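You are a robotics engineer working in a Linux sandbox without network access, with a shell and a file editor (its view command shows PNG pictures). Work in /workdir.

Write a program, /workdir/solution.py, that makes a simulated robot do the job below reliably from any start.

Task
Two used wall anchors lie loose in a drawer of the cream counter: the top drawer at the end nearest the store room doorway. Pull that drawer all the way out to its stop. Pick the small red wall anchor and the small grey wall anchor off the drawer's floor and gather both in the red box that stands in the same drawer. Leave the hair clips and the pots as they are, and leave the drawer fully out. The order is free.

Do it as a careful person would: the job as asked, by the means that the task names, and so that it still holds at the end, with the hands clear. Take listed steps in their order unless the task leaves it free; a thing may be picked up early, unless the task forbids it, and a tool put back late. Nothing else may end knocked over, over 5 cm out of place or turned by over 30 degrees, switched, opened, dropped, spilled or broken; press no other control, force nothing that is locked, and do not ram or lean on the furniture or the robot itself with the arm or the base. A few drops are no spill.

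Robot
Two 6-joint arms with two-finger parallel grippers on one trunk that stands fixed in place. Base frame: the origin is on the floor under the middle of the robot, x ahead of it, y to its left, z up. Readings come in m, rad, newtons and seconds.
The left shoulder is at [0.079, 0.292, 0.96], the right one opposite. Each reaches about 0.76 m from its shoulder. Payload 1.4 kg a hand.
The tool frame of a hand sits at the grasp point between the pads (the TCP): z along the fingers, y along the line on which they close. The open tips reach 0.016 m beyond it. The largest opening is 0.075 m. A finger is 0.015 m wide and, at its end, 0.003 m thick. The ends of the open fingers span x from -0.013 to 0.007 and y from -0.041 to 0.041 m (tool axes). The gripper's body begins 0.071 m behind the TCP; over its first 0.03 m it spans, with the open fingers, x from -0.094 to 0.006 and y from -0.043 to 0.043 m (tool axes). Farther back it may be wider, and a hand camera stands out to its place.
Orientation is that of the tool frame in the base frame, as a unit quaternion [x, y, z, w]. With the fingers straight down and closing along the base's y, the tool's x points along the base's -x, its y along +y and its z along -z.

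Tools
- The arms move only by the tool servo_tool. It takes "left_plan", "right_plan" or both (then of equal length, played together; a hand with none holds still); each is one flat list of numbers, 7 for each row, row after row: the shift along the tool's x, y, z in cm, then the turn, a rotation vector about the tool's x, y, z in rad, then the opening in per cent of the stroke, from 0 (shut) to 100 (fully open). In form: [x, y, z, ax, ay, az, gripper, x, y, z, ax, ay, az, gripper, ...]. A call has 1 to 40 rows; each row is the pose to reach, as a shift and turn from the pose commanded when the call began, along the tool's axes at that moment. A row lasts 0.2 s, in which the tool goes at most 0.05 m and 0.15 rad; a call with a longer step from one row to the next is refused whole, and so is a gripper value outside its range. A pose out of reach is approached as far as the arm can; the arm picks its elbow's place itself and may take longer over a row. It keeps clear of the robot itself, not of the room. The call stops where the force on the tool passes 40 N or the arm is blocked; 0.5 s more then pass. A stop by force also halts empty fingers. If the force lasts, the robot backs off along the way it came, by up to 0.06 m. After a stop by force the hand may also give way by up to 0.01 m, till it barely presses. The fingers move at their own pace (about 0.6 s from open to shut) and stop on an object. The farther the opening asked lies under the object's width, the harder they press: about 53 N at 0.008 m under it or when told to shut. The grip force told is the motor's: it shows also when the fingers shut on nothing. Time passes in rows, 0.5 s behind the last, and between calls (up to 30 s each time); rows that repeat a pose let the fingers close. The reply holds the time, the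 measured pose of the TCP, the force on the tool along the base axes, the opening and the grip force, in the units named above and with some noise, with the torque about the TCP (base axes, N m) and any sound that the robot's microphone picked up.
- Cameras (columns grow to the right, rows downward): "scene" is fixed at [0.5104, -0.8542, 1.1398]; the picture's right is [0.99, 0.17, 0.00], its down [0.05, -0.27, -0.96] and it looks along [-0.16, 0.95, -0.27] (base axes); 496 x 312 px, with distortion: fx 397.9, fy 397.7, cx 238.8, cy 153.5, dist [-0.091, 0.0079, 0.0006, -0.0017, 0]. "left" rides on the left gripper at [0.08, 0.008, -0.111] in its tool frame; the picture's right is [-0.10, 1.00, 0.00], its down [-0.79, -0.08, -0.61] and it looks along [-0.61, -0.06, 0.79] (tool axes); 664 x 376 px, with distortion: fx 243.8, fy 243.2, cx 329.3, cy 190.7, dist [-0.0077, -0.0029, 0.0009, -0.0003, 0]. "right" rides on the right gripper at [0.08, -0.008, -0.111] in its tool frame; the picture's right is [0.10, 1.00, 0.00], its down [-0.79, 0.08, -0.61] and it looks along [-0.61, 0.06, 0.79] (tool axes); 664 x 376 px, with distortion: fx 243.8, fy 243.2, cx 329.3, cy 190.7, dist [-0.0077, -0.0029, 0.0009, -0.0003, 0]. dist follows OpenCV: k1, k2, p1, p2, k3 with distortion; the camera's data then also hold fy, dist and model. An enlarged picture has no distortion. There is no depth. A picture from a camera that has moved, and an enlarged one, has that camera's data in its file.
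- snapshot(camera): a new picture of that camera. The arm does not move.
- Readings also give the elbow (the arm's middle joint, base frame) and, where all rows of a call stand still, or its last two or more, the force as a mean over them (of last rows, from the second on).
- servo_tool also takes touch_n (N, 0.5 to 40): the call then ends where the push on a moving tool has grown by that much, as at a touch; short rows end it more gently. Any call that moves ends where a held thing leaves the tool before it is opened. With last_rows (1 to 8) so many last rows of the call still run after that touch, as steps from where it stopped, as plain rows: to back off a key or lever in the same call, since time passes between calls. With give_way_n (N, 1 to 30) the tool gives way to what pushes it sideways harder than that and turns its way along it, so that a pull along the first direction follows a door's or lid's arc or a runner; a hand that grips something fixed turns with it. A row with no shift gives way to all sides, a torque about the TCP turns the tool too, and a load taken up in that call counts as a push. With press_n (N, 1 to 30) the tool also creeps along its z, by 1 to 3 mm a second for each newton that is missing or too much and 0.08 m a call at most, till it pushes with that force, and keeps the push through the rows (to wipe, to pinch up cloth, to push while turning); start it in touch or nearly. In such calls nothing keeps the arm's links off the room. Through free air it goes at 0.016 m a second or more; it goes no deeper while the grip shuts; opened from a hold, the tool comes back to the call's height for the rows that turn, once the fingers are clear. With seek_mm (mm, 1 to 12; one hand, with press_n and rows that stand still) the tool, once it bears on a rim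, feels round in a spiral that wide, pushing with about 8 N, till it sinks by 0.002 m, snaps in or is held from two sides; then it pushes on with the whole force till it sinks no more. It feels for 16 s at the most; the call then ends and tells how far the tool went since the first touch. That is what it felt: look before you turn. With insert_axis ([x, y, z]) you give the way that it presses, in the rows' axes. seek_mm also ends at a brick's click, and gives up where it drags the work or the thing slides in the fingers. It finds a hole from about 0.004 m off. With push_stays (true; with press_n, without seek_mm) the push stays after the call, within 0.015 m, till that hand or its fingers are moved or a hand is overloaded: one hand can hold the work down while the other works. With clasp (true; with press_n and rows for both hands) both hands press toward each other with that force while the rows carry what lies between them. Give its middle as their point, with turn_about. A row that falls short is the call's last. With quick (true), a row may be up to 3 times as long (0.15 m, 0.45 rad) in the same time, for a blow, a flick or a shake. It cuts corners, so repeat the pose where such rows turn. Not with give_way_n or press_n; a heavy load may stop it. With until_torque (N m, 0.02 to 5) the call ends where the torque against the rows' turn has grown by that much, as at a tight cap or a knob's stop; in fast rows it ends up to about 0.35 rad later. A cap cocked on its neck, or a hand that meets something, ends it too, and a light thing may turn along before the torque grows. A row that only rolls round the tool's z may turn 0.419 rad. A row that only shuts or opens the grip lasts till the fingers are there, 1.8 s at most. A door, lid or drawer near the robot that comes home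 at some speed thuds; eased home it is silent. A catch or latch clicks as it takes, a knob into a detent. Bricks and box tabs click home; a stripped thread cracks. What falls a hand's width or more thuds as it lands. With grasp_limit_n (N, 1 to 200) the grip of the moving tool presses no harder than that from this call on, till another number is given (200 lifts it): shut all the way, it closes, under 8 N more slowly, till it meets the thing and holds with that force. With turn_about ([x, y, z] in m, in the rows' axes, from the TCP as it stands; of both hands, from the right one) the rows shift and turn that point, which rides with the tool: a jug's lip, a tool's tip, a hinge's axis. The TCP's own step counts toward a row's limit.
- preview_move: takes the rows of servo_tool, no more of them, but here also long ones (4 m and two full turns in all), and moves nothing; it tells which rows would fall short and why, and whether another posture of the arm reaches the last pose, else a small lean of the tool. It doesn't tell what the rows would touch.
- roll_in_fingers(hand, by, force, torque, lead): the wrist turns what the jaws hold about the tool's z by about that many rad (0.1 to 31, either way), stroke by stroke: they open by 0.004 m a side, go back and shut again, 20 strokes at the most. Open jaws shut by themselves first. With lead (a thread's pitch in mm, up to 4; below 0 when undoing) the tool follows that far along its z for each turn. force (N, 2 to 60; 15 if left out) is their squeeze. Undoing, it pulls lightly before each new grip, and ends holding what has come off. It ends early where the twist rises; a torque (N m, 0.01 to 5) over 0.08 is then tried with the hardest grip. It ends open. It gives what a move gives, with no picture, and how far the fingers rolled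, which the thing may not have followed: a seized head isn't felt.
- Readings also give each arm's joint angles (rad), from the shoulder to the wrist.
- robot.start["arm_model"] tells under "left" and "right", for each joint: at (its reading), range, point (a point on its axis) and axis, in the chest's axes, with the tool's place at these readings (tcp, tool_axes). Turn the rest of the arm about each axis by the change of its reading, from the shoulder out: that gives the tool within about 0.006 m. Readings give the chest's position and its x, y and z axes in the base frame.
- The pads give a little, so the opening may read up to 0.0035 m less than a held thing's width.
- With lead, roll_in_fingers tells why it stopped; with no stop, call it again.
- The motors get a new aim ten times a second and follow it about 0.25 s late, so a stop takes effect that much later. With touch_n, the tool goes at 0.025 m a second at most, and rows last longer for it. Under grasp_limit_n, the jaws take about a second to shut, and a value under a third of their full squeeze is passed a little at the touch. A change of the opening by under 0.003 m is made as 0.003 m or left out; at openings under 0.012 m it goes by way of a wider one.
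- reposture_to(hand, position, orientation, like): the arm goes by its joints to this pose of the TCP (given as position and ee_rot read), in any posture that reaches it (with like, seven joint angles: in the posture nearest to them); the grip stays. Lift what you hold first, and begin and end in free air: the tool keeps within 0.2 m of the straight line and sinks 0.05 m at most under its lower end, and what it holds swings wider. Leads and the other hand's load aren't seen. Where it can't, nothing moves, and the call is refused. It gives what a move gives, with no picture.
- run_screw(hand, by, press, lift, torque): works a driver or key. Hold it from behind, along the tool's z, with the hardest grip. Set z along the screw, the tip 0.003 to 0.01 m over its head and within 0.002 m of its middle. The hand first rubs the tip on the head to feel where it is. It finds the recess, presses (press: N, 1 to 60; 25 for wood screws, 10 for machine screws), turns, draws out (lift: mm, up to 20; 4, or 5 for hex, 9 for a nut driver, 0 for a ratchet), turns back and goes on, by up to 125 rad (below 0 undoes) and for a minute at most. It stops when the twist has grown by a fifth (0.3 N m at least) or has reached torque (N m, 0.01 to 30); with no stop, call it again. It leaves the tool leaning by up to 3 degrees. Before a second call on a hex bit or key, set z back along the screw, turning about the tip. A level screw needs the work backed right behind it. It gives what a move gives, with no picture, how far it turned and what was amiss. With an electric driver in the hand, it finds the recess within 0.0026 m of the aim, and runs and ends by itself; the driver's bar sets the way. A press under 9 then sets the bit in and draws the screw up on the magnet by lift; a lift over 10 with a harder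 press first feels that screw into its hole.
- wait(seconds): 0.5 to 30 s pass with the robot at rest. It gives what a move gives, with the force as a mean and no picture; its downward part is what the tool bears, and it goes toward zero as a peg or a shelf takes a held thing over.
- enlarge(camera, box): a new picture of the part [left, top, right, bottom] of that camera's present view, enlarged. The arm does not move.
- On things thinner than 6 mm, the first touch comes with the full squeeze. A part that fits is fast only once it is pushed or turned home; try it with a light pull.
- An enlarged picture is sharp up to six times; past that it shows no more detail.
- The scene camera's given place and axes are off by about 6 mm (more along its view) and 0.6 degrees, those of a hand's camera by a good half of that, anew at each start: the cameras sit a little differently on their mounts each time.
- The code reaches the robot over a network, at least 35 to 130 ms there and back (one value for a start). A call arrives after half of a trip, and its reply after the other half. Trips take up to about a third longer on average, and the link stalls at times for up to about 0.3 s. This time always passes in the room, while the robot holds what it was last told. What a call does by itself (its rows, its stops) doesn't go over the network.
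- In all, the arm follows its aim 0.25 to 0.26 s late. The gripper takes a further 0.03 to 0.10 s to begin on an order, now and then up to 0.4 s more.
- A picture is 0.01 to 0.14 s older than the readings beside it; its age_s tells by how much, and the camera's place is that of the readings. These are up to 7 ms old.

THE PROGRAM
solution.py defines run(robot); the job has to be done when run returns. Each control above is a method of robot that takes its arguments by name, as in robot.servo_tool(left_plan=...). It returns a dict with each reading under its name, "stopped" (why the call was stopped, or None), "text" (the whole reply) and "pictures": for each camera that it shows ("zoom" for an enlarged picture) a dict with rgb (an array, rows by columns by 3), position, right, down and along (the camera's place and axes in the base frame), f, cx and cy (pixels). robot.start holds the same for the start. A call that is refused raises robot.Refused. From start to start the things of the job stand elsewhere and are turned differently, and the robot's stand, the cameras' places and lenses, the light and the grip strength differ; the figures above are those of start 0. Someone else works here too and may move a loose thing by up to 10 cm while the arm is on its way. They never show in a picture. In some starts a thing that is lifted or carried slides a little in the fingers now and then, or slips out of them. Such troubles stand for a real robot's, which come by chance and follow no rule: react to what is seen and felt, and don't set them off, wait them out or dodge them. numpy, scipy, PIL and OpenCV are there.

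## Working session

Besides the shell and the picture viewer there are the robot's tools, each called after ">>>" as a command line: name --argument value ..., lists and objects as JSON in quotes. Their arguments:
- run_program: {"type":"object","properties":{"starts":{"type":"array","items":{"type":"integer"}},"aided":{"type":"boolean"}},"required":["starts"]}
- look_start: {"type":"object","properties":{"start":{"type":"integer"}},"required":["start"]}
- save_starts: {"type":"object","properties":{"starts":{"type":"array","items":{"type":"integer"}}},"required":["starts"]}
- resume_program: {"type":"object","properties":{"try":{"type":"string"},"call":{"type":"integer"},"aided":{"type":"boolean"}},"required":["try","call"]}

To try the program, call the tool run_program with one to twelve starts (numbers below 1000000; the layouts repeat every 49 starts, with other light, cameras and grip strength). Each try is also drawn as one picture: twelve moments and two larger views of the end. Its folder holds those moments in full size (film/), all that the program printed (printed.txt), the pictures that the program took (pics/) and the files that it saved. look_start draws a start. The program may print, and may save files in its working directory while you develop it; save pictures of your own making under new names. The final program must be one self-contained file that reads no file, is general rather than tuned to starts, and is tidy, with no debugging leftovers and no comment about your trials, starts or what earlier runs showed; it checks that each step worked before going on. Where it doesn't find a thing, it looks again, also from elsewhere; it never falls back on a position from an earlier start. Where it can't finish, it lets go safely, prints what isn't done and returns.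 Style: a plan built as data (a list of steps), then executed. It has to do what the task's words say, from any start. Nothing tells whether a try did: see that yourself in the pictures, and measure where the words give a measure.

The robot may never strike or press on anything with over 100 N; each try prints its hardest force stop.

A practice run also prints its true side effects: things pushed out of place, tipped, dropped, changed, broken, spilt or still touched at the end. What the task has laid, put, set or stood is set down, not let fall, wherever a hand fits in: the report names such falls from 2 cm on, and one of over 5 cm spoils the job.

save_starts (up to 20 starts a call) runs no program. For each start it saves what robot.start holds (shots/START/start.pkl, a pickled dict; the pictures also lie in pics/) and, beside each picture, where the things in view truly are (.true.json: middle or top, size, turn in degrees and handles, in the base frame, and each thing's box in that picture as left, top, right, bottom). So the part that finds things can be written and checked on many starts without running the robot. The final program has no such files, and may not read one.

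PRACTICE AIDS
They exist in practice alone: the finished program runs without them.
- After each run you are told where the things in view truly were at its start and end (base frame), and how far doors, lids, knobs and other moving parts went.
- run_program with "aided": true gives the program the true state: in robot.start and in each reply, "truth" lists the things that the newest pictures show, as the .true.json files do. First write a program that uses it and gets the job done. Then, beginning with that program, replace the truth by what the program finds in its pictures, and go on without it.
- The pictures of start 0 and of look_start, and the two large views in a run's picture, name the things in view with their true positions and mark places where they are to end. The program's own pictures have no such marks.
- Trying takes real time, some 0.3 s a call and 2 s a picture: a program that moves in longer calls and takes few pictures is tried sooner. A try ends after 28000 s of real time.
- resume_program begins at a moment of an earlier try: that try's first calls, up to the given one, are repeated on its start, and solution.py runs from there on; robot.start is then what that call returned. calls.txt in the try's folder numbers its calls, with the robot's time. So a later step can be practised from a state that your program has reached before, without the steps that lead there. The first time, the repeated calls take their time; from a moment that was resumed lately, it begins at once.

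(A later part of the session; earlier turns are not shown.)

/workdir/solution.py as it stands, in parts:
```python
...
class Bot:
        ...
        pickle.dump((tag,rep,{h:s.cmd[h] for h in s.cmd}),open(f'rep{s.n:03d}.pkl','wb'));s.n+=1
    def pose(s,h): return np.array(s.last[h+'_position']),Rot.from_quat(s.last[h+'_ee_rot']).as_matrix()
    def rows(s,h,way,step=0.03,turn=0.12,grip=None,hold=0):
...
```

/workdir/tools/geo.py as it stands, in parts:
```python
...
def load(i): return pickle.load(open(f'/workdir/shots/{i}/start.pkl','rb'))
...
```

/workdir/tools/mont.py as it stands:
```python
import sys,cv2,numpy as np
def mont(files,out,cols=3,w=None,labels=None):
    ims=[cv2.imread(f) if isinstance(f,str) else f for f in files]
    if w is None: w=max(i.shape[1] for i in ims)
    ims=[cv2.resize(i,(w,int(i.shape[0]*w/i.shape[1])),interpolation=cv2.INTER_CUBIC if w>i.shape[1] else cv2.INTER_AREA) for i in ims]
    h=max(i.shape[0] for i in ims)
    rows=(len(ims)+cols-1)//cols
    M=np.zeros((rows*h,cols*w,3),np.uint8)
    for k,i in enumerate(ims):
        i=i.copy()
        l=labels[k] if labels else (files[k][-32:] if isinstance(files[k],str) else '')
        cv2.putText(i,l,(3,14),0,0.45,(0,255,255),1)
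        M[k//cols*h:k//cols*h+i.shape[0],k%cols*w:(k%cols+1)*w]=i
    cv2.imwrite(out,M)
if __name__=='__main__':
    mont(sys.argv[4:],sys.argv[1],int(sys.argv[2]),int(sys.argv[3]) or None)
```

View /workdir/view/a.png

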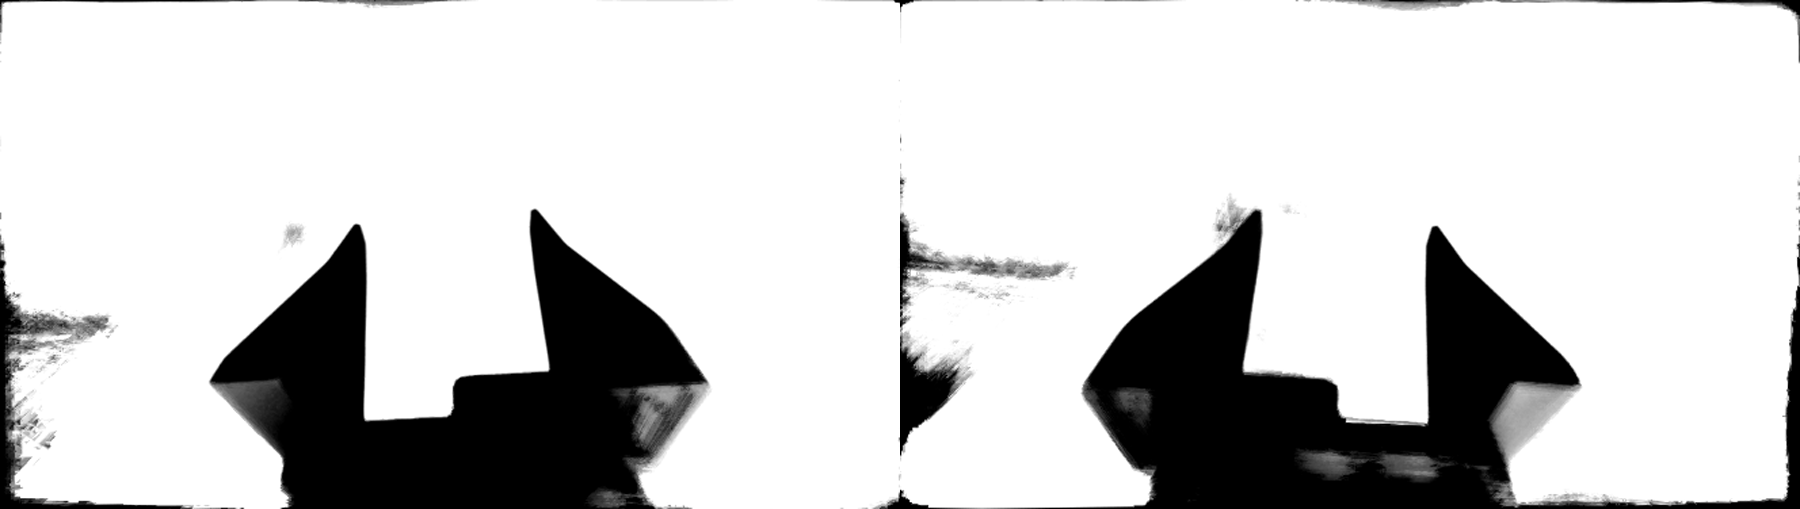

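```bash
mkdir -p /workdir/src; cd /workdir; cat > src/a_model.py <<'E'
"""Pull the top drawer of the cream counter out to its stop and gather its two wall anchors in its red box.

The arms' readings are off by several degrees, so each hand picture is fitted to the counter's edges; the fits
tell where the counter stands, how far the drawer is out and how each arm differs from its readings.
Unless said otherwise, poses are in the counter's frame: origin on the ground under the shut drawer's handle,
x into the counter, y to the left, z up.
"""
from collections import namedtuple
from itertools import product

import cv2
import numpy as np
from scipy.ndimage import gaussian_filter1d, map_coordinates
from scipy.optimize import least_squares
from scipy.spatial.transform import Rotation


class Trouble(Exception):
    """A step did not work."""


# ---------------------------------------------------------------------------------------------------- poses

UP = np.array([0.0, 0.0, 1.0])
inv = np.linalg.inv


def norm(v):
    return np.linalg.norm(v, axis=-1)


def unit(v):
    return v / norm(v)[..., None]


def dot(a, b):
    return (a * b).sum(-1)


def grid(*axes):
    """Every combination of the given values, one a row."""
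    return np.stack(np.meshgrid(*axes, indexing="ij"), -1).reshape(-1, len(axes))


def frame(position, axes):
    out = np.zeros(np.broadcast_shapes(np.shape(position)[:-1], np.shape(axes)[:-2]) + (4, 4))
    out[..., :3, :3], out[..., :3, 3], out[..., 3, 3] = axes, position, 1
    return out


def pose(position=(0, 0, 0), turn=(0, 0, 0)):
    return frame(position, Rotation.from_rotvec(np.array(turn, float)).as_matrix())


def nudge(step):
    """The pose of a shift and a rotation vector, six numbers."""
    return pose(step[..., :3], step[..., 3:6])


def between(a, b):
    """Shift and rotation vector from pose a to pose b, in the axes of a."""
    step = inv(a) @ b
    return np.concatenate([step[..., :3, 3], Rotation.from_matrix(step[..., :3, :3]).as_rotvec()], -1)


def carried(poses, points):
    return points @ np.swapaxes(poses[..., :3, :3], -1, -2) + poses[..., None, :3, 3]


def shifted(poses, by):
    return frame(poses[..., :3, 3] + by, poses[..., :3, :3])


def line(a, b, count=10):
    """Poses on the straight way from a to b."""
    return a @ nudge(np.linspace(0, 1, count)[:, None] * between(a, b))


def hand_axes(angles):
    """Fingers down, then (degrees) turned about the vertical, leant toward their backs and toward the tool's y."""
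    return Rotation.from_euler("ZYX", np.multiply(angles, [1, -1, 1]), degrees=True).as_matrix() * [-1, 1, -1]


def heading(angle):
    return np.stack([np.cos(angle), np.sin(angle), np.zeros_like(angle)], -1)


# ------------------------------------------------------------------------------------------------- the robot

SIDE = {"left": 1, "right": -1}
STROKE = 0.075
SHOULDER_OUT, UPPER_ARM, FOREARM, WRIST, ELBOW_BEND = 0.02, 0.264, 0.2522, 0.0739, 0.2403
TOOL_LENGTH, TOOL_OFFSET = 0.1666, 0.0435
JOINT_LOW = np.array([-2.58, -1.535, 0.4, -1.535, 0.035, -2.059])
JOINT_HIGH = np.array([3.0, 2.059, 3.054, 1.535, 3.106, 2.059])
BEAM = np.array([[-0.1, -0.46, 0.82], [0.16, 0.46, 0.875]])
TIP = 0.016
FINGER_Z = [-0.067, -0.055, -0.04, -0.02, -0.01, 0.0, 0.008, TIP]
FINGER_BACK = [-0.094, -0.094, -0.062, -0.04, -0.03, -0.02, -0.012, -0.004]
FINGER_THICK = [0.027, 0.024, 0.018, 0.01, 0.0065, 0.0046, 0.0033, 0.003]
FINGER_FRONT = 0.007


def arm_base(hand):
    return np.array([0.06, 0.3 * SIDE[hand], 0.96])


def arm_chain(hand, q):
    """For joint angles q: the tool's pose, the elbow, the first wrist joint, the second one and its axis."""
    q1, q2, q3, q4, q5, q6 = (q[..., k, None] for k in range(6))
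    side = SIDE[hand]
    out = heading(-side * q1[..., 0])
    across = np.cross(UP, out)

    def link(pitch):
        return out * np.sin(pitch) + UP * np.cos(pitch)

    elbow = arm_base(hand) + SHOULDER_OUT * out + UPPER_ARM * link(q2)
    knuckle = elbow + FOREARM * link(q2 + q3 - ELBOW_BEND)
    along = link(q2 + q3 + q4)
    wrist, axis = knuckle + WRIST * along, np.cross(across, along)
    z = along * np.sin(q5) - side * across * np.cos(q5)
    x = axis * np.cos(q6) - side * np.cross(z, axis) * np.sin(q6)
    tool = frame(wrist + TOOL_LENGTH * z + TOOL_OFFSET * x, np.stack([x, np.cross(z, x), z], -1))
    return tool, elbow, knuckle, wrist, axis


def arm_joints(hand, tool):
    """Joint angles for tool poses; beyond the arm's reach the elbow comes out stretched, which is out of range."""
    side, x, z = SIDE[hand], tool[..., :3, 0], tool[..., :3, 2]
    wrist = tool[..., :3, 3] - TOOL_LENGTH * z - TOOL_OFFSET * x - arm_base(hand)
    swing = np.arctan2(wrist[..., 1], wrist[..., 0])
    out = heading(swing)
    across = np.cross(UP, out)
    pitch = np.arctan2(dot(z, out), z[..., 2]) % (2 * np.pi)
    along = out * np.sin(pitch)[..., None] + UP * np.cos(pitch)[..., None]
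    knuckle, axis = wrist - WRIST * along, np.cross(across, along)
    far, high = dot(knuckle, out) - SHOULDER_OUT, knuckle[..., 2]
    bend = np.arccos(np.clip((far**2 + high**2 - UPPER_ARM**2 - FOREARM**2) / (2 * UPPER_ARM * FOREARM), -1, 1))
    q2 = np.arctan2(far, high) - np.arctan2(FOREARM * np.sin(bend), UPPER_ARM + FOREARM * np.cos(bend))
    q3 = bend + ELBOW_BEND
    q5 = np.arccos(np.clip(-side * dot(z, across), -1, 1))
    q6 = -side * np.arctan2(dot(np.cross(axis, x), z), dot(axis, x))
    return np.stack([-side * swing, q2, q3, pitch - q2 - q3, q5, q6], -1)


def joint_room(q):
    """How far the joint nearest to an end of its range is from it."""
    return np.minimum(q - JOINT_LOW, JOINT_HIGH - q).min(-1)


def finger_points(opening, side):
    """Points on the edges of one finger, in the tool's frame."""
    z = np.r_[np.arange(TIP, -0.04, -0.005), -0.047, -0.055, -0.067]
    back, outer = np.interp(z, FINGER_Z, FINGER_BACK), opening / 2 + np.interp(z, FINGER_Z, FINGER_THICK)
    front, inner = np.full_like(z, FINGER_FRONT), np.full_like(z, opening / 2)
    edges = (front, inner), (front, outer), ((front + back) / 2, outer), (back, outer), (back, inner)
    return np.concatenate([np.c_[x, side * y, z] for x, y in edges])


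def body_points(opening):
    half = max(0.043, opening / 2 + 0.025)
    return grid(np.linspace(-0.094, 0.006, 7), np.linspace(-half, half, 6), [-0.067, -0.09])


def arm_balls(hand, q, opening):
    """Centres and radii of balls that stand for the hand and forearm, at each row of joint angles."""
    tool, elbow, knuckle, wrist, axis = arm_chain(hand, q)
    rigid = [(np.r_[finger_points(opening, 1), finger_points(opening, -1)], 0.0), (body_points(opening), 0.002),
             (grid([-TOOL_OFFSET], [0], np.linspace(-0.11, -0.19, 5)), 0.031), ([[-0.08, 0, -0.105]], 0.017),
             (grid(np.linspace(0, 0.07, 6), [0.008 * SIDE[hand]], [-0.126]), 0.008),
             ([[0.086, 0.008 * SIDE[hand], -0.125]], 0.02)]
    parts = [(carried(tool, np.array(points)), radius) for points, radius in rigid]
    along = unit(wrist - knuckle)
    rim = [wrist - 0.082 * axis + 0.025 * (np.cos(a) * along + np.sin(a) * np.cross(axis, along))
           for a in np.arange(8) * np.pi / 4]
    parts += [(np.stack(rim, -2), 0.014), ((wrist - 0.05 * axis)[..., None, :], 0.038),
              (np.linspace(knuckle, elbow, 6, axis=-2), 0.042)]
    return np.concatenate([p for p, _ in parts], -2), np.concatenate([np.full(p.shape[-2], r) for p, r in parts])


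# ---------------------------------------------------------------------------------------------- the furniture

FACE, HALF_FRONT, NEXT_DOOR = 0.033, 0.2494, 0.751
GAPS_Z, PLINTH_Z = (0.665, 0.477, 0.2896), 0.1
HANDLE_Z, HANDLE_PITCH, HANDLE_HALF, HANDLE_RADIUS = 0.771, 0.1895, 0.0646, 0.0057
TOP_FRONT, TOP_END, TOP_UNDER, TOP_Z = 0.0148, -0.2606, 0.8544, 0.88
PANEL_BACK, PANEL_LOW, PANEL_TOP = 0.0508, 0.67, 0.8476
INNER_FRONT, INNER_BACK, INNER_SIDE, OUTER_SIDE, WALL_TOP, FLOOR = 0.0607, 0.5394, 0.2136, 0.2239, 0.796, 0.696
TRAVEL = 0.39


def furniture(out):
    """Solid blocks (low corner, high corner) of the counter with its drawer `out` metres out."""
    drawer = np.array([[[FACE, -HALF_FRONT, PANEL_LOW], [PANEL_BACK, HALF_FRONT, PANEL_TOP]],
                       [[FACE, -OUTER_SIDE, PANEL_LOW], [INNER_FRONT, OUTER_SIDE, WALL_TOP]],
                       [[FACE, -OUTER_SIDE, PANEL_LOW], [INNER_BACK, -INNER_SIDE, WALL_TOP]],
                       [[FACE, INNER_SIDE, PANEL_LOW], [INNER_BACK, OUTER_SIDE, WALL_TOP]],
                       [[FACE, -OUTER_SIDE, PANEL_LOW], [INNER_BACK, OUTER_SIDE, FLOOR]]]) - [out, 0, 0]
    return np.r_[[[[TOP_FRONT, TOP_END, TOP_UNDER], [0.65, 2, TOP_Z]]], drawer]


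def surroundings(out):
    """Blocks to keep out of besides: the handle, the carcass, the doorway's wall and what stands on the worktop."""
    return np.array([[[-out - HANDLE_RADIUS, -HANDLE_HALF, HANDLE_Z - HANDLE_RADIUS],
                      [FACE - out, HANDLE_HALF, HANDLE_Z + HANDLE_RADIUS]],
                     [[FACE, OUTER_SIDE, 0], [1, 2, TOP_Z]], [[FACE, -1, 0], [1, -OUTER_SIDE, TOP_Z]],
                     [[FACE, -1, TOP_UNDER - 0.02], [1, 2, TOP_Z]], [[-0.02, -1, 0], [1, -0.29, 2]],
                     [[0.07, -1, TOP_Z], [1, 2, 0.96]], [[0.16, -1, TOP_Z], [1, 2, 1.15]]])


def block_distance(points, blocks):
    """Signed distance from points to the nearest of the blocks."""
    over = np.abs(points[..., None, :] - blocks.mean(1)) - (blocks[:, 1] - blocks[:, 0]) / 2
    return (norm(np.maximum(over, 0)) + np.minimum(over.max(-1), 0)).min(-1)


def hidden(eye, points, blocks):
    """Whether a block stands between the eye and each point."""
    ray = points - eye + 1e-9
    covered = np.zeros(ray.shape[:-1], bool)
    for low, high in blocks:
        a, b = (low + 0.0015 - eye) / ray, (high - 0.0015 - eye) / ray
        enter, leave = np.minimum(a, b).max(-1), np.maximum(a, b).min(-1)
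        covered |= (enter < leave) & (enter < 1) & (leave > 0)
    return covered


def counter_edges(out, shut):
    """The counter's straight edges: how each looks, and its two ends."""
    edges = [("wood", (TOP_FRONT, TOP_END, TOP_UNDER), (TOP_FRONT, 1.2, TOP_UNDER)),
             ("step", (TOP_FRONT, TOP_END, TOP_Z), (TOP_FRONT, 1.2, TOP_Z)),
             ("step", (TOP_FRONT, TOP_END, TOP_Z), (0.5, TOP_END, TOP_Z)),
             ("gap", (FACE, HALF_FRONT + 0.001, PLINTH_Z), (FACE, HALF_FRONT + 0.001, 0.82 if shut else 0.65)),
             ("gap", (FACE, NEXT_DOOR, PLINTH_Z), (FACE, NEXT_DOOR, 0.65))]
    for z in HANDLE_Z - HANDLE_PITCH * np.arange(4 if shut else 1):
        edges.append(("bar", (-out, 0.012 - HANDLE_HALF, z), (-out, HANDLE_HALF - 0.012, z)))
        edges += [("bar", (0.012 - out, y, z), (FACE - 0.003 - out, y, z)) for y in (HANDLE_HALF, -HANDLE_HALF)]
    if shut:
        edges += [("gap", (FACE, -HALF_FRONT, z), (FACE, HALF_FRONT, z)) for z in GAPS_Z]
        edges += [("step", (FACE, -HALF_FRONT, PLINTH_Z), (FACE, 1.2, PLINTH_Z)),
                  ("step", (FACE, 0.001 - HALF_FRONT, PLINTH_Z), (FACE, 0.001 - HALF_FRONT, 0.82))]
    else:
        edges += [(kind, (x - out, -half, z), (x - out, half, z)) for kind, x, half, z in (
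            ("step", FACE, HALF_FRONT, PANEL_TOP), ("step", PANEL_BACK, HALF_FRONT, PANEL_TOP),
            ("step", INNER_FRONT, INNER_SIDE, WALL_TOP), ("soft", INNER_FRONT, INNER_SIDE, FLOOR),
            ("soft", INNER_BACK, INNER_SIDE, FLOOR))]
        edges += [(kind, (near - out, side * y, z), (far, side * y, z)) for side in (1, -1) for kind, near, far, y, z in (
            ("step", FACE, PANEL_BACK - out, HALF_FRONT, PANEL_TOP), ("step", INNER_FRONT, FACE, INNER_SIDE, WALL_TOP),
            ("step", INNER_FRONT, FACE, OUTER_SIDE, WALL_TOP), ("soft", INNER_FRONT, FACE, INNER_SIDE, FLOOR))]
    return [np.array(column) for column in zip(*edges)]


E
cat > src/b_see.py <<'E'
# ------------------------------------------------------------------------------- pictures and where they are from

class View:
    """An undistorted hand picture; `pose` is its camera's and `out` the drawer's, once they are fitted."""

    def __init__(self, hand, picture):
        self.hand = hand
        self.lens = np.array([[picture["f"], 0, picture["cx"]],
                              [0, picture.get("fy", picture["f"]), picture["cy"]], [0, 0, 1]])
        self.rgb = cv2.undistort(picture["rgb"], self.lens, np.array(picture.get("dist", np.zeros(5))))
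        axes = Rotation.from_matrix(np.transpose([picture["right"], picture["down"], picture["along"]]))
        self.told = frame(picture["position"], axes.as_matrix())
        level = np.log(self.rgb.astype(np.float32) + 12)
        self.tones = np.dstack([level.mean(2), level[..., 0] - level[..., 2], level[..., 0] - level[..., 1]])
        self.blocked = self.pose = self.out = None

    def pixels(self, points, camera=None):
        local = carried(inv(self.pose if camera is None else camera), points)
        return local[..., :2] / np.maximum(local[..., 2:], 1e-3) * self.lens.diagonal()[:2] + self.lens[:2, 2]

    def mask_hand(self, mount, opening):
        self.blocked = np.ones(self.rgb.shape[:2], np.uint8)
        self.blocked[5:-5, 5:-5] = 0
        for part in finger_points(opening, 1), finger_points(opening, -1), body_points(opening):
            hull = cv2.convexHull(self.pixels(part, mount).round().astype(np.int32))
            cv2.fillConvexPoly(self.blocked, hull, 1)
            cv2.polylines(self.blocked, [hull], True, 1, 7)

    def in_sight(self, pixels):
        return lookup(self.blocked, pixels) == 0


def lookup(image, pixels):
    """The image at the nearest pixels; places beyond its border read as the border."""
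    whole = np.clip(pixels + 0.5, 0, [image.shape[1] - 1, image.shape[0] - 1]).astype(int)
    return image[whole[..., 1], whole[..., 0]]


def sample(image, pixels):
    """The image between its pixels, at a two-dimensional array of places."""
    return cv2.remap(image, np.clip(pixels, -1e4, 1e4).astype(np.float32), None, cv2.INTER_LINEAR,
                     borderMode=cv2.BORDER_REPLICATE)


def fit_mount(view, mount, opening):
    """Where the camera truly sits on the hand, from the outline of the open fingers."""
    z = np.arange(0.011, -0.03, -0.002)
    inner = np.c_[np.interp(z, [-0.03, 0, 0.011], [-0.0365, -0.0156, -0.0065]), np.full_like(z, opening / 2), z]
    outer = np.c_[np.full_like(z, FINGER_FRONT), opening / 2 + np.interp(z, FINGER_Z, FINGER_THICK), z]
    points, normals = [], []
    for side, (edge, outward) in product((1, -1), ((inner, -1), (outer, 1))):
        points.append(edge * [1, side, 1])
        normal = unit(np.gradient(view.pixels(points[-1], mount), axis=0))[:, ::-1] * [1, -1]
        normals.append(normal * np.sign(normal[:, :1]) * side * outward)
    points, normals = np.concatenate(points), np.concatenate(normals)
    shade = cv2.GaussianBlur(np.sqrt(view.rgb.max(2).astype(np.float32)), (0, 0), 1.2)
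    slope = np.dstack(np.gradient(shade)[::-1])
    for span, count in (0.011, 23), (0.001, 9):
        tries = shifted(mount, grid(*[np.linspace(-span, span, count)] * 3))
        mount = tries[np.tanh(dot(sample(slope, view.pixels(points, tries)), normals) / 2).sum(1).argmax()]
    return mount


class Lines:
    """The straight lines of a picture, most of which run along the counter's axes."""

    def __init__(self, view):
        grey = cv2.cvtColor(view.rgb, cv2.COLOR_RGB2GRAY)
        found = cv2.createLineSegmentDetector(cv2.LSD_REFINE_STD, 0.8, 0.6, 1.0).detect(grey)[0]
        ends = np.zeros((0, 2, 2)) if found is None else found.reshape(-1, 2, 2).astype(float)
        self.ends = ends[(norm(ends[:, 0] - ends[:, 1]) > 12) & view.in_sight(ends.mean(1))]
        self.length = norm(self.ends[:, 0] - self.ends[:, 1])
        rays = unit(np.concatenate([self.ends, np.ones((len(self.ends), 2, 1))], 2) @ inv(view.lens).T)
        self.normal, self.middle = unit(np.cross(rays[:, 0], rays[:, 1])), unit(rays.sum(1))
        self.shape = grey.shape

    def skew(self, camera):
        """The angle between each line and each of the counter's axes."""
        axes = np.swapaxes(camera[..., :3, :3], -1, -2)
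        return np.abs(self.normal @ axes) / np.sqrt(np.maximum(1 - (self.middle @ axes) ** 2, 0.01))

    def agreement(self, camera):
        return np.exp(-0.5 * (self.skew(camera).min(-1) / 0.025) ** 2) @ self.length

    def nearness(self, camera):
        """For each of the counter's axes, how near each pixel is to a line along it."""
        maps = []
        for along in (self.skew(camera) < 0.03 + 1.5 / self.length[:, None]).T:
            canvas = np.ones(self.shape, np.uint8)
            cv2.polylines(canvas, list(self.ends[along].round().astype(np.int32)), False, 0)
            maps.append(np.exp(-0.5 * (cv2.distanceTransform(canvas, cv2.DIST_L2, 3) / 3.5) ** 2))
        return maps


class EdgeFit:
    """Fits a picture to the counter's edges. It varies seven numbers: the camera's shift and turn from where it is
    expected, and the drawer's shift; `spread` is their covariance beforehand."""

    def __init__(self, view, lines, camera, out, spread, shut):
        self.view, self.lines, self.camera, self.out, self.spread, self.shut = view, lines, camera, out, spread, shut
        self.kinds, self.starts, self.ends = counter_edges(out, shut)
        _, starts, ends = counter_edges(out + 1, shut)
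        self.slides = starts - self.starts, ends - self.ends
        self.random = np.random.default_rng(0)
        self.step, self.information, self.found, self.expected = np.zeros(7), np.zeros((7, 7)), 0, 0

    def places(self, edge, part, step):
        share = part[:, None]
        slide = self.slides[0][edge] * (1 - share) + self.slides[1][edge] * share
        return self.starts[edge] * (1 - share) + self.ends[edge] * share + slide * step[..., 6, None, None]

    def pixels(self, edge, part, step):
        return self.view.pixels(self.places(edge, part, step), self.camera @ nudge(step))

    def unhidden(self, edge, part):
        eye = (self.camera @ nudge(self.step))[:3, 3]
        blocks = furniture(self.out + self.step[6])[:1 if self.shut else None]
        return ~hidden(eye, self.places(edge, part, self.step), blocks)

    def search_turn(self):
        """Turns the camera till the picture's lines run along the counter's axes; tells how many of them then do."""
        spread = self.spread[3:6, 3:6]
        tries = self.random.multivariate_normal(np.zeros(3), 1.5 * spread, 4000)
        whiten = inv(np.linalg.cholesky(spread))
        merit = self.lines.agreement(self.camera @ pose(turn=tries)) - 10 * norm(tries @ whiten.T) ** 2
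        turn = least_squares(
            lambda w: np.r_[self.lines.skew(self.camera @ pose(turn=w)).min(-1) * self.lines.length, 0.15 * whiten @ w],
            tries[merit.argmax()], loss="cauchy", f_scale=0.4).x
        gain = self.spread[:, 3:6] @ inv(spread + 0.002**2 * np.eye(3))
        self.step, self.rest = gain @ turn, self.spread - gain @ self.spread[3:6]
        return self.lines.agreement(self.camera @ pose(turn=turn))

    def search_place(self, count):
        """Shifts the camera and the drawer till the counter's edges lie on the picture's lines."""
        counts = np.ceil(norm(self.ends - self.starts) / np.where(self.kinds == "bar", 0.012, 0.03)).astype(int)
        edge = np.repeat(np.arange(len(counts)), counts)
        part = np.concatenate([(np.arange(n) + 0.5) / n for n in counts])
        keep = self.unhidden(edge, part)
        edge, part = edge[keep], part[keep]
        axis = np.abs(self.ends - self.starts).argmax(1)[edge]
        nearness = np.dstack(self.lines.nearness(self.camera @ nudge(self.step))) - 0.2
        nearness[self.view.blocked > 0] = 0
        weight = inv(self.rest)

        def merit(steps):
            near = lookup(nearness, self.pixels(edge, part, steps))[:, np.arange(len(edge)), axis]
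            return near.sum(1) - 0.5 * dot((steps - self.step) @ weight, steps - self.step)

        tries = self.random.multivariate_normal(self.step, 1.5 * self.rest, count)
        best = tries[np.argsort(np.concatenate([merit(t) for t in np.array_split(tries, count // 1000)]))[-20:]]
        near = inv(weight + np.eye(7) / 0.006**2)
        tries = np.r_[best, np.repeat(best, 50, 0) + self.random.multivariate_normal(np.zeros(7), near, 1000)]
        self.step = tries[merit(tries).argmax()]

    def stations(self):
        """Places on the edges in sight, about ten pixels apart."""
        edges, parts = [], []
        part = np.linspace(0, 1, 400)
        for k in range(len(self.kinds)):
            edge = np.full(len(part), k)
            pixels = self.pixels(edge, part, self.step)
            seen = np.flatnonzero(self.view.in_sight(pixels) & self.unhidden(edge, part))
            if len(seen):
                chosen = seen[np.flatnonzero(np.diff((norm(pixels[seen] - pixels[seen[0]]) + 6) // 10)) + 1]
                edges.append(edge[chosen])
                parts.append(part[chosen])
        return (np.concatenate(edges), np.concatenate(parts)) if edges else (np.zeros(0, int), np.zeros(0))

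    def measure(self, edge, part, window):
        """Where each edge crosses the normal through its station, and how plain it is there."""
        kind, at = self.kinds[edge], self.pixels(edge, part, self.step)
        along = unit(self.pixels(edge, part + 1e-3, self.step) - at)
        normal = along[:, ::-1] * [-1, 1]
        depth = carried(inv(self.camera @ nudge(self.step)), self.places(edge, part, self.step))[:, 2]
        radius = (kind == "bar") * HANDLE_RADIUS * self.view.lens[0, 0] / np.maximum(depth, 0.05)
        reach = int(window + radius.max() + 4)
        offsets = np.arange(-reach, reach + 0.1, 0.5)
        across = at[:, None] + offsets[:, None] * normal[:, None]
        profile = np.mean([sample(self.view.tones, across + k * along[:, None]) for k in range(-4, 5, 2)], 0)
        slope = 2 * gaussian_filter1d(profile, 1.6, axis=1, order=1)
        response = np.select([kind[:, None] == k for k in ("gap", "wood", "soft")],
                             [12 * gaussian_filter1d(profile[..., 0], 2, axis=1, order=2), 2 * np.abs(slope[..., 1]),
                              np.abs(slope[..., 0])], norm(slope * [1, 1.5, 1.5]))
        for k in np.flatnonzero(radius):
            response[k] = np.sqrt(np.interp(offsets + radius[k], offsets, response[k])
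                                  * np.interp(offsets - radius[k], offsets, response[k]))
        left, middle, right, offsets = response[:, :-2], response[:, 1:-1], response[:, 2:], offsets[1:-1]
        peaks = middle * (middle >= left) * (middle >= right) * self.view.in_sight(across[:, 1:-1])
        peaks *= np.exp(-(offsets / window) ** 2) * (np.abs(offsets) <= window)
        best = np.arange(len(edge)), peaks.argmax(1)
        offset = offsets[best[1]] + 0.25 * (left - right)[best] / np.minimum((left - 2 * middle + right)[best], -1e-9)
        plain = (peaks[best] > 0.012) * np.clip(middle[best] / 0.05, 0, 1) * np.where(np.isin(kind, ("soft", "bar")), 0.5, 1)
        return at + np.clip(offset, -window, window)[:, None] * normal, normal, plain

    def refine(self):
        prior = inv(self.spread)
        for window in 9, 6, 4, 3:
            edge, part = self.stations()
            if len(edge) < 10:
                self.found = 0
                return
            target, normal, plain = self.measure(edge, part, window)
            for _ in range(4):
                misses = dot(self.pixels(edge, part, self.step + np.r_[[np.zeros(7)], 1e-5 * np.eye(7)]) - target, normal)
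                miss, slope = misses[0], (misses[1:] - misses[0]) / 1e-5
                weight = (plain / 0.8) ** 2 / (1 + (miss / max(0.7, window / 4)) ** 2)
                self.information = slope * weight @ slope.T
                self.step = self.step - np.linalg.solve(self.information + prior, slope @ (weight * miss) + prior @ self.step)
        self.found, self.expected = int(((plain > 0) & (np.abs(miss) < 1)).sum()), len(edge)

    def good(self):
        return self.found >= max(25, 0.55 * self.expected) and self.step @ inv(self.spread) @ self.step < 60


class Estimate:
    """A Kalman filter over the counter's place (x, y, turn), the drawer's travel and, for each arm, the offsets of
    its joints and the shift and turn of its base."""

    OUT = 3
    OFFSETS = {"left": slice(4, 10), "right": slice(16, 22)}
    BASE = {"left": slice(10, 16), "right": slice(22, 28)}
    PICTURE_NOISE = np.diag([0.0007] * 3 + [0.002] * 3 + [0.0005]) ** 2

    def __init__(self):
        self.state = np.r_[0.6, np.zeros(27)]
        self.spread = np.diag([0.12, 0.18, 0.12, 0.0003] + ([0.05] * 6 + [0.007] * 3 + [0.012] * 3) * 2) ** 2
        self.mount, self.seen_at = {}, {}

    @property
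    def out(self):
        return self.state[self.OUT]

    def set_out(self, out, doubt):
        self.state[self.OUT] = out
        self.spread[self.OUT] = self.spread[:, self.OUT] = 0
        self.spread[self.OUT, self.OUT] = doubt**2

    def robot_frame(self, state=None):
        x, y, turn = (self.state if state is None else state)[:3]
        return inv(pose((x, y, 0), (0, 0, turn)))

    def arm_frame(self, hand, state=None):
        state = self.state if state is None else state
        return self.robot_frame(state) @ pose(arm_base(hand)) @ nudge(state[self.BASE[hand]]) @ pose(-arm_base(hand))

    def tool(self, hand, q, state=None):
        """Where the tool truly is when the joints read q."""
        state = self.state if state is None else state
        return self.arm_frame(hand, state) @ arm_chain(hand, q + state[self.OFFSETS[hand]])[0]

    def joints(self, hand, tool):
        """What the joints read when the tool truly has this pose, and how much room they have left there."""
        true = arm_joints(hand, inv(self.arm_frame(hand)) @ tool)
        read = true - self.state[self.OFFSETS[hand]]
        return read, np.minimum(joint_room(true), joint_room(read))

    def linearised(self, hand, q, state):
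        states = state + np.r_[[np.zeros(len(state))], 1e-5 * np.eye(len(state))]
        cameras = np.array([self.tool(hand, q, s) for s in states]) @ self.mount[hand]
        return cameras[0], np.c_[between(cameras[0], cameras[1:]) / 1e-5, np.arange(len(state)) == self.OUT].T

    def drift(self, hand, q):
        """The offsets change with the posture."""
        index = np.arange(len(self.state))[self.OFFSETS[hand]]
        self.spread[index, index] += 0.002**2 + 0.008**2 * np.abs(q - self.seen_at.get(hand, q))
        self.seen_at[hand] = q

    def take(self, view, q, lost=False):
        """Fits the view and learns from it. While `lost`, the counter is sought in every direction ahead."""
        self.drift(view.hand, q)
        lines, fits = Lines(view), []
        for turn in np.radians(np.arange(-60, 61, 20)) if lost else [self.state[2]]:
            state = self.state.copy()
            state[2] = turn
            camera, slope = self.linearised(view.hand, q, state)
            fit = EdgeFit(view, lines, camera, self.out, slope @ self.spread @ slope.T + self.PICTURE_NOISE, self.out < 0.02)
            fits.append((fit.search_turn(), fit, state))
        fits = [entry for entry in fits if entry[0] >= 0.9 * max(merit for merit, _, _ in fits)]
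        for _, fit, _ in fits:
            fit.search_place(30000 if lost else 3000)
            fit.refine()
        _, fit, state = max(fits, key=lambda entry: entry[1].found)
        view.fit = fit
        if not fit.good():
            view.pose, view.out = self.tool(view.hand, q) @ self.mount[view.hand], self.out
            return False
        view.pose, view.out = fit.camera @ nudge(fit.step), fit.out + fit.step[6]
        noise, self.state = inv(fit.information + np.eye(7)) + self.PICTURE_NOISE, state
        for _ in range(4):
            camera, slope = self.linearised(view.hand, q, self.state)
            gain = self.spread @ slope.T @ inv(slope @ self.spread @ slope.T + noise)
            miss = np.r_[between(camera, view.pose), view.out - self.out]
            self.state = state + gain @ (miss + slope @ (self.state - state))
        self.spread -= gain @ slope @ self.spread
        self.spread = (self.spread + self.spread.T) / 2
        return True


E
cat > tools/build.sh <<'E'
#!/bin/bash
# build.sh [devtail]
cd /workdir; cat src/[a-y]_*.py > tools/prog.py
if [ -n "$1" ]; then cat tools/prog.py "$@" > solution.py; fi
E
chmod +x tools/build.sh; tools/build.sh
cat > tools/t8.py <<'E'
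import sys;sys.path.insert(0,'tools')
from prog import *
import pickle,glob,time
from mont import mont
np.set_printoptions(precision=1,suppress=True,linewidth=200)
def draw(v,k=1.5):
    im=cv2.resize(v.rgb[:,:,::-1],None,fx=k,fy=k,interpolation=cv2.INTER_CUBIC)
    m=cv2.resize(v.blocked,im.shape[1::-1]);im[cv2.morphologyEx(m,cv2.MORPH_GRADIENT,np.ones((2,2)))>0]=(255,255,0)
    f=v.fit;e,p=f.stations()
    for u in f.pixels(e,p,f.step): cv2.circle(im,tuple(np.round(((u+0.5)*k-0.5)*16).astype(int)),24,(255,0,255),-1,cv2.LINE_AA,4)
    return im
if __name__=='__main__':
  ims=[]
  for s in sys.argv[1:]:
    E=Estimate();given={};first=True
    for f in sorted(glob.glob(f'runs/006_start{s}/rep*.pkl')):
        tag,r,cmd=pickle.load(open(f,'rb'))
        if 'left_position' in r: last=r
        tt=[t for t in r['truth'] if 'far right top drawer' in t['name']]
        for h,p in r.get('pictures',{}).items():
            if h not in SIDE: continue
            v=View(h,p);T=frame(last[h+'_position'],Rotation.from_quat(last[h+'_ee_rot']).as_matrix());w=last[h+'_grip_width']
            if tag=='start':
                given[h]=inv(T)@v.told;E.mount[h]=fit_mount(v,given[h],w);print(s,h,'mount',(E.mount[h]-given[h])[:3,3]*1000,tt[0]['handles'],tt[0]['axis']);continue
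            if tt and tt[0]['now']>0.05 and abs(tt[0]['now']-E.out)>0.012: E.set_out(tt[0]['now']+0.008,0.008)
            v.mask_hand(E.mount[h],w);q=arm_joints(h,v.told@inv(given[h]))
            pre=E.tool(h,q);t=time.time()
            ok=E.take(v,q,first);first=False
            print(f[-10:],h,ok,v.fit.found,v.fit.expected,'chi %.1f'%(v.fit.step@inv(v.fit.spread)@v.fit.step),'inn',(v.pose@inv(E.mount[h])-pre)[:3,3]*1000,np.degrees(v.fit.step[3:6]),'x',E.state[:2]*1000,'%.1f'%np.degrees(E.state[2]),'out %.4f'%E.out,tt and tt[0]['now'],np.degrees(E.state[E.OFFSETS[h]]),'%.1fs'%(time.time()-t))
            ims.append(draw(v,1))
  mont(ims[:9],'view/a.png',3,labels=['']*9)
E
python3 tools/t8.py 15 2 4 20
```

```text
15 right mount [ 1.3  1.5 -1. ] [[0.645, 0.0, 0.771]] [-1.0, 0.0, 0.0]
15 left mount [1.5 2.5 3. ] [[0.645, 0.0, 0.771]] [-1.0, 0.0, 0.0]
rep003.pkl left True 240 242 chi 25.4 inn [-48.6   3.6  -1.2] [  1.3 -34.8  18.5] x [588.4 -86.2] -10.9 out -0.0000 0.0 [ 4.8  0.2  0.1  1.3 -3.4 -4.1] 16.8s
rep004.pkl right True 198 198 chi 13.5 inn [-82.4 -30.6   9.8] [ -3.4 -10.8   8.2] x [654.  -13.2] -0.8 out -0.0000 0.0 [-0.7 -2.4  0.3 -1.7  0.1  2.7] 1.0s
rep007.pkl left True 156 182 chi 8.0 inn [  4.8 -10.8   1.9] [-0.5  0.1  0.1] x [644.6 -21. ] -1.7 out -0.0000 0.0 [ 0.9  0.8 -2.4  3.4 -1.8  0.4] 0.6s
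rep009.pkl left True 155 208 chi 0.5 inn [ 0.9 -0.6  0.9] [-0.1  0.1 -0. ] x [643.9 -20.8] -1.7 out -0.0000 0.0 [ 1.   0.7 -2.3  3.4 -1.9  0.5] 0.7s
rep011.pkl left True 128 184 chi 3.0 inn [ 0.1 -0.6 -2.2] [-0.1  0.   0.1] x [643.6 -21.7] -1.8 out 0.0000 0.0 [ 1.1  1.  -2.2  2.9 -2.   0.4] 0.6s
rep013.pkl left False 91 175 chi 1.9 inn [-0. -0.  0.] [ 0.   0.1 -0.1] x [643.6 -21.7] -1.8 out 0.0000 0.0002 [ 1.1  1.  -2.2  2.9 -2.   0.4] 0.5s
rep019.pkl left True 309 322 chi 11.6 inn [2.  0.1 1.3] [0.  1.  0.5] x [639.3 -26.1] -2.0 out 0.3189 0.3173 [ 1.9  1.1 -1.2  2.4 -1.6  1.4] 1.0s
rep028.pkl left True 317 337 chi 2.4 inn [ 1.2  1.  -0.1] [ 0.1  0.1 -0.2] x [639.3 -26.3] -2.0 out 0.3921 0.39 [ 1.7  1.  -1.1  2.3 -1.7  1.4] 0.8s
rep030.pkl left True 218 248 chi 5.1 inn [-0.2 -1.7  1.1] [ 0.1 -0.1  0.2] x [638.8 -27. ] -2.1 out 0.3918 0.39 [ 1.9  1.  -1.   2.3 -1.7  1.4] 0.9s
rep032.pkl left True 164 205 chi 4.9 inn [ 1.2 -0.9 -0.1] [ 0.2  0.  -0.1] x [638.  -27.6] -2.2 out 0.3916 0.39 [ 2.1  1.  -0.5  1.9 -1.7  1.5] 0.8s
2 right mount [-0.8 -1.  -0.8] [[0.545, 0.0, 0.771]] [-1.0, 0.0, 0.0]
2 left mount [ 0.3 -1.7 -0.5] [[0.545, 0.0, 0.771]] [-1.0, 0.0, 0.0]
rep003.pkl left True 247 249 chi 27.3 inn [51.7  6.9 -5.9] [  2.7 -34.6  18.8] x [488.5 -68.8] -10.6 out 0.0000 0.0 [ 4.6  0.7  0.4  1.6 -4.  -3.9] 19.3s
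rep004.pkl right True 192 192 chi 10.6 inn [-79.9 -41.6   2.7] [ -0.4 -11.4   5. ] x [546.2 -16.5] -1.3 out 0.0000 0.0 [-1.1 -1.5  0.8  0.6  1.7  1.5] 1.0s
rep007.pkl left True 152 182 chi 4.0 inn [ 7.9 -3.1  3.3] [-0.3 -0.3  0.4] x [541.9 -16.6] -1.8 out 0.0000 0.0 [-0.8  0.7 -1.   2.8 -3.4 -1.4] 0.7s
rep009.pkl left True 131 202 chi 3.1 inn [ 0.6 -1.   1. ] [-0.3 -0.2  0.1] x [540.4 -15.2] -1.5 out -0.0001 0.0 [-0.7  0.3 -0.8  3.2 -3.7 -1.1] 0.7s
rep011.pkl left True 110 173 chi 9.7 inn [ 0.9 -1.1  1.8] [-0.1 -0.3  0.3] x [539.3 -13.7] -1.2 out -0.0002 -0.0 [-0.7 -0.2 -0.6  3.6 -3.8 -0.9] 0.6s
rep013.pkl left True 96 169 chi 1.1 inn [0.2 0.7 0.1] [ 0.1 -0.1  0. ] x [539.3 -13.6] -1.2 out -0.0002 -0.0 [-0.7 -0.2 -0.6  3.6 -3.8 -0.9] 0.7s
rep019.pkl left True 310 325 chi 16.0 inn [ 2.1 -1.5 -2.5] [-0.2  1.7  0.4] x [530.4 -18.3] -1.6 out 0.2565 0.2566 [ 0.8 -0.3  1.2  2.9 -3.3  1.1] 0.9s
rep030.pkl left True 288 308 chi 2.6 inn [ 1.1 -1.7  1. ] [-0.  -0.  -0.2] x [530.8 -19.3] -1.8 out 0.3906 0.39 [ 0.8 -0.1  0.9  2.9 -3.3  1. ] 1.0s
rep032.pkl left True 204 243 chi 1.1 inn [ 0.2 -0.9  0. ] [-0.3 -0.  -0. ] x [530.9 -19.3] -1.8 out 0.3908 0.39 [ 0.8 -0.1  0.7  2.8 -3.3  1. ] 1.1s
rep034.pkl left True 162 197 chi 3.7 inn [-1.7  0.1 -2.3] [ 0.4 -0.1 -0.2] x [531.4 -18.8] -1.6 out 0.3909 0.39 [ 0.8  0.3  0.7  2.9 -3.5  1.2] 0.9s
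4 right mount [ 5.8  0.  -2.8] [[0.527, 0.173, 0.771]] [-0.71, -0.71, 0.0]
4 left mount [-1.3 -1.2  1. ] [[0.527, 0.173, 0.771]] [-0.71, -0.71, 0.0]
rep003.pkl left True 145 171 chi 4.9 inn [135.1 -24.   -3.2] [ 1.5 -6.6  8.5] x [519.6 174.4] 46.6 out 0.0000 0.0 [ 1.4  0.7  0.2  2.2  2.2 -2.6] 16.8s
rep004.pkl right True 166 166 chi 2.1 inn [-6.3 -6.8 -2.3] [ 1.9  2.9 -4.3] x [518.4 171.1] 45.0 out 0.0000 0.0 [ 0.7 -0.1  0.6  1.9  0.4 -2.6] 0.7s
rep007.pkl left True 156 181 chi 2.4 inn [ 1.2 -4.2  2. ] [ 0.4 -0.7 -0.1] x [517.2 175.4] 44.9 out -0.0000 0.0 [ 0.9 -0.5  0.2  3.   1.5 -5. ] 0.6s
rep009.pkl left True 164 206 chi 2.0 inn [-0.1 -0.3 -0.1] [ 0.3 -0.3  0. ] x [516.4 176.5] 44.9 out -0.0000 0.0 [ 0.8 -0.6  0.2  3.5  1.5 -4.9] 0.7s
rep011.pkl left True 141 201 chi 0.8 inn [-0.3 -0.4 -0.7] [ 0.1  0.  -0. ] x [516.4 176.7] 45.0 out 0.0000 0.0 [ 0.8 -0.5  0.1  3.7  1.6 -4.9] 0.4s
rep013.pkl left True 147 194 chi 5.4 inn [-1.   0.   2.1] [ 0.1  0.  -0.1] x [515.8 177.4] 45.0 out 0.0000 -0.0 [ 0.9 -0.8  0.3  3.7  1.7 -4.7] 0.6s
rep019.pkl left True 277 296 chi 5.9 inn [ 2.4 -1.9 -2.3] [-0.7  0.   0. ] x [515.7 177.7] 45.0 out 0.2914 0.2926 [ 0.8 -0.3  0.6  3.   2.4 -4.9] 0.7s
rep028.pkl left True 215 237 chi 4.6 inn [ 1.2 -0.4 -0.6] [-0.3  0.1 -0.3] x [515.7 177.3] 44.9 out 0.3032 0.3047 [ 0.8 -0.1  0.6  3.   2.5 -4.7] 0.6s
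rep030.pkl left True 153 196 chi 6.5 inn [-2.7 -0.8 -0.2] [-0.2 -0.3 -0.1] x [516.6 176.8] 44.9 out 0.3046 0.3047 [ 0.9  0.3  0.3  3.   2.3 -4.8] 0.8s
rep032.pkl left True 155 183 chi 31.3 inn [-0.3 -9.7  0.2] [-0.4  0.  -0.2] x [510.  180.9] 45.7 out 0.3050 0.3047 [ 1.1 -0.4  1.8  1.5  2.1 -3.6] 0.7s
20 right mount [-2.8 -1.5 -2. ] [[0.527, 0.11, 0.771]] [-0.71, 0.71, 0.0]
20 left mount [-2. -1.  3.] [[0.527, 0.11, 0.771]] [-0.71, 0.71, 0.0]
rep003.pkl left True 195 199 chi 10.8 inn [  87.1 -271.5    6.2] [ -1.6  21.1 -11.4] x [550.8 151.8] -37.9 out 0.0000 0.0 [-2.9 -0.4 -0.6 -0.9  1.6  2.7] 16.3s
rep004.pkl right True 79 134 chi 10.6 inn [58.4 77.5  6.3] [-1.   9.8 -5.1] x [519.4  96.1] -47.5 out 0.0000 0.0 [-1.1  1.1 -1.5 -0.7 -0.6 -2.5] 0.7s
rep007.pkl left True 149 164 chi 2.4 inn [-4.9  2.5 -4. ] [ 0.2  0.3 -0.3] x [524.7  88.5] -48.1 out -0.0000 0.0 [ 2.3 -1.  -0.1 -1.2 -0.6 -1.4] 0.6s
rep009.pkl left True 136 182 chi 1.4 inn [-1.6 -1.3 -0.6] [ 0.1  0.  -0. ] x [525.4  88.4] -48.0 out -0.0001 0.0 [ 2.4 -0.8  0.1 -1.7 -0.6 -1.3] 0.6s
rep011.pkl left True 107 182 chi 7.3 inn [1.9 1.5 0.6] [ 0.1  0.3 -0. ] x [524.   89.2] -48.1 out -0.0002 0.0 [ 2.2 -1.2  0.1 -1.  -0.8 -1.5] 0.6s
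rep013.pkl left True 136 195 chi 1.1 inn [-0.4  0.4 -0.2] [ 0.1  0.1 -0.1] x [523.9  89.3] -48.1 out -0.0001 0.0 [ 2.1 -1.2  0.2 -0.9 -0.8 -1.4] 0.5s
rep019.pkl left True 291 317 chi 6.7 inn [ 5.4  3.5 -0.9] [-0.3  0.2  0.7] x [523.7  94.5] -47.3 out 0.3062 0.3047 [ 1.7 -0.9  0.6 -2.4 -0.8 -1.4] 0.7s
rep028.pkl left True 213 235 chi 2.5 inn [ 1.4  0.7 -0.1] [-0.1 -0.3  0.2] x [523.9  95.3] -47.2 out 0.3060 0.3048 [ 1.7 -0.6  0.5 -2.5 -0.8 -1.5] 0.5s
rep030.pkl left True 316 334 chi 1.6 inn [ 0.5  1.  -0.3] [ 0.1  0.1 -0.1] x [523.9  96.7] -47.0 out 0.3057 0.3047 [ 1.4 -0.4  0.5 -2.6 -0.9 -1.5] 0.6s
rep032.pkl left True 219 233 chi 0.8 inn [ 0.   0.3 -0.6] [0.1 0.1 0.1] x [523.8  96.7] -47.0 out 0.3057 0.3047 [ 1.4 -0.2  0.6 -2.7 -0.8 -1.5] 0.7s
```

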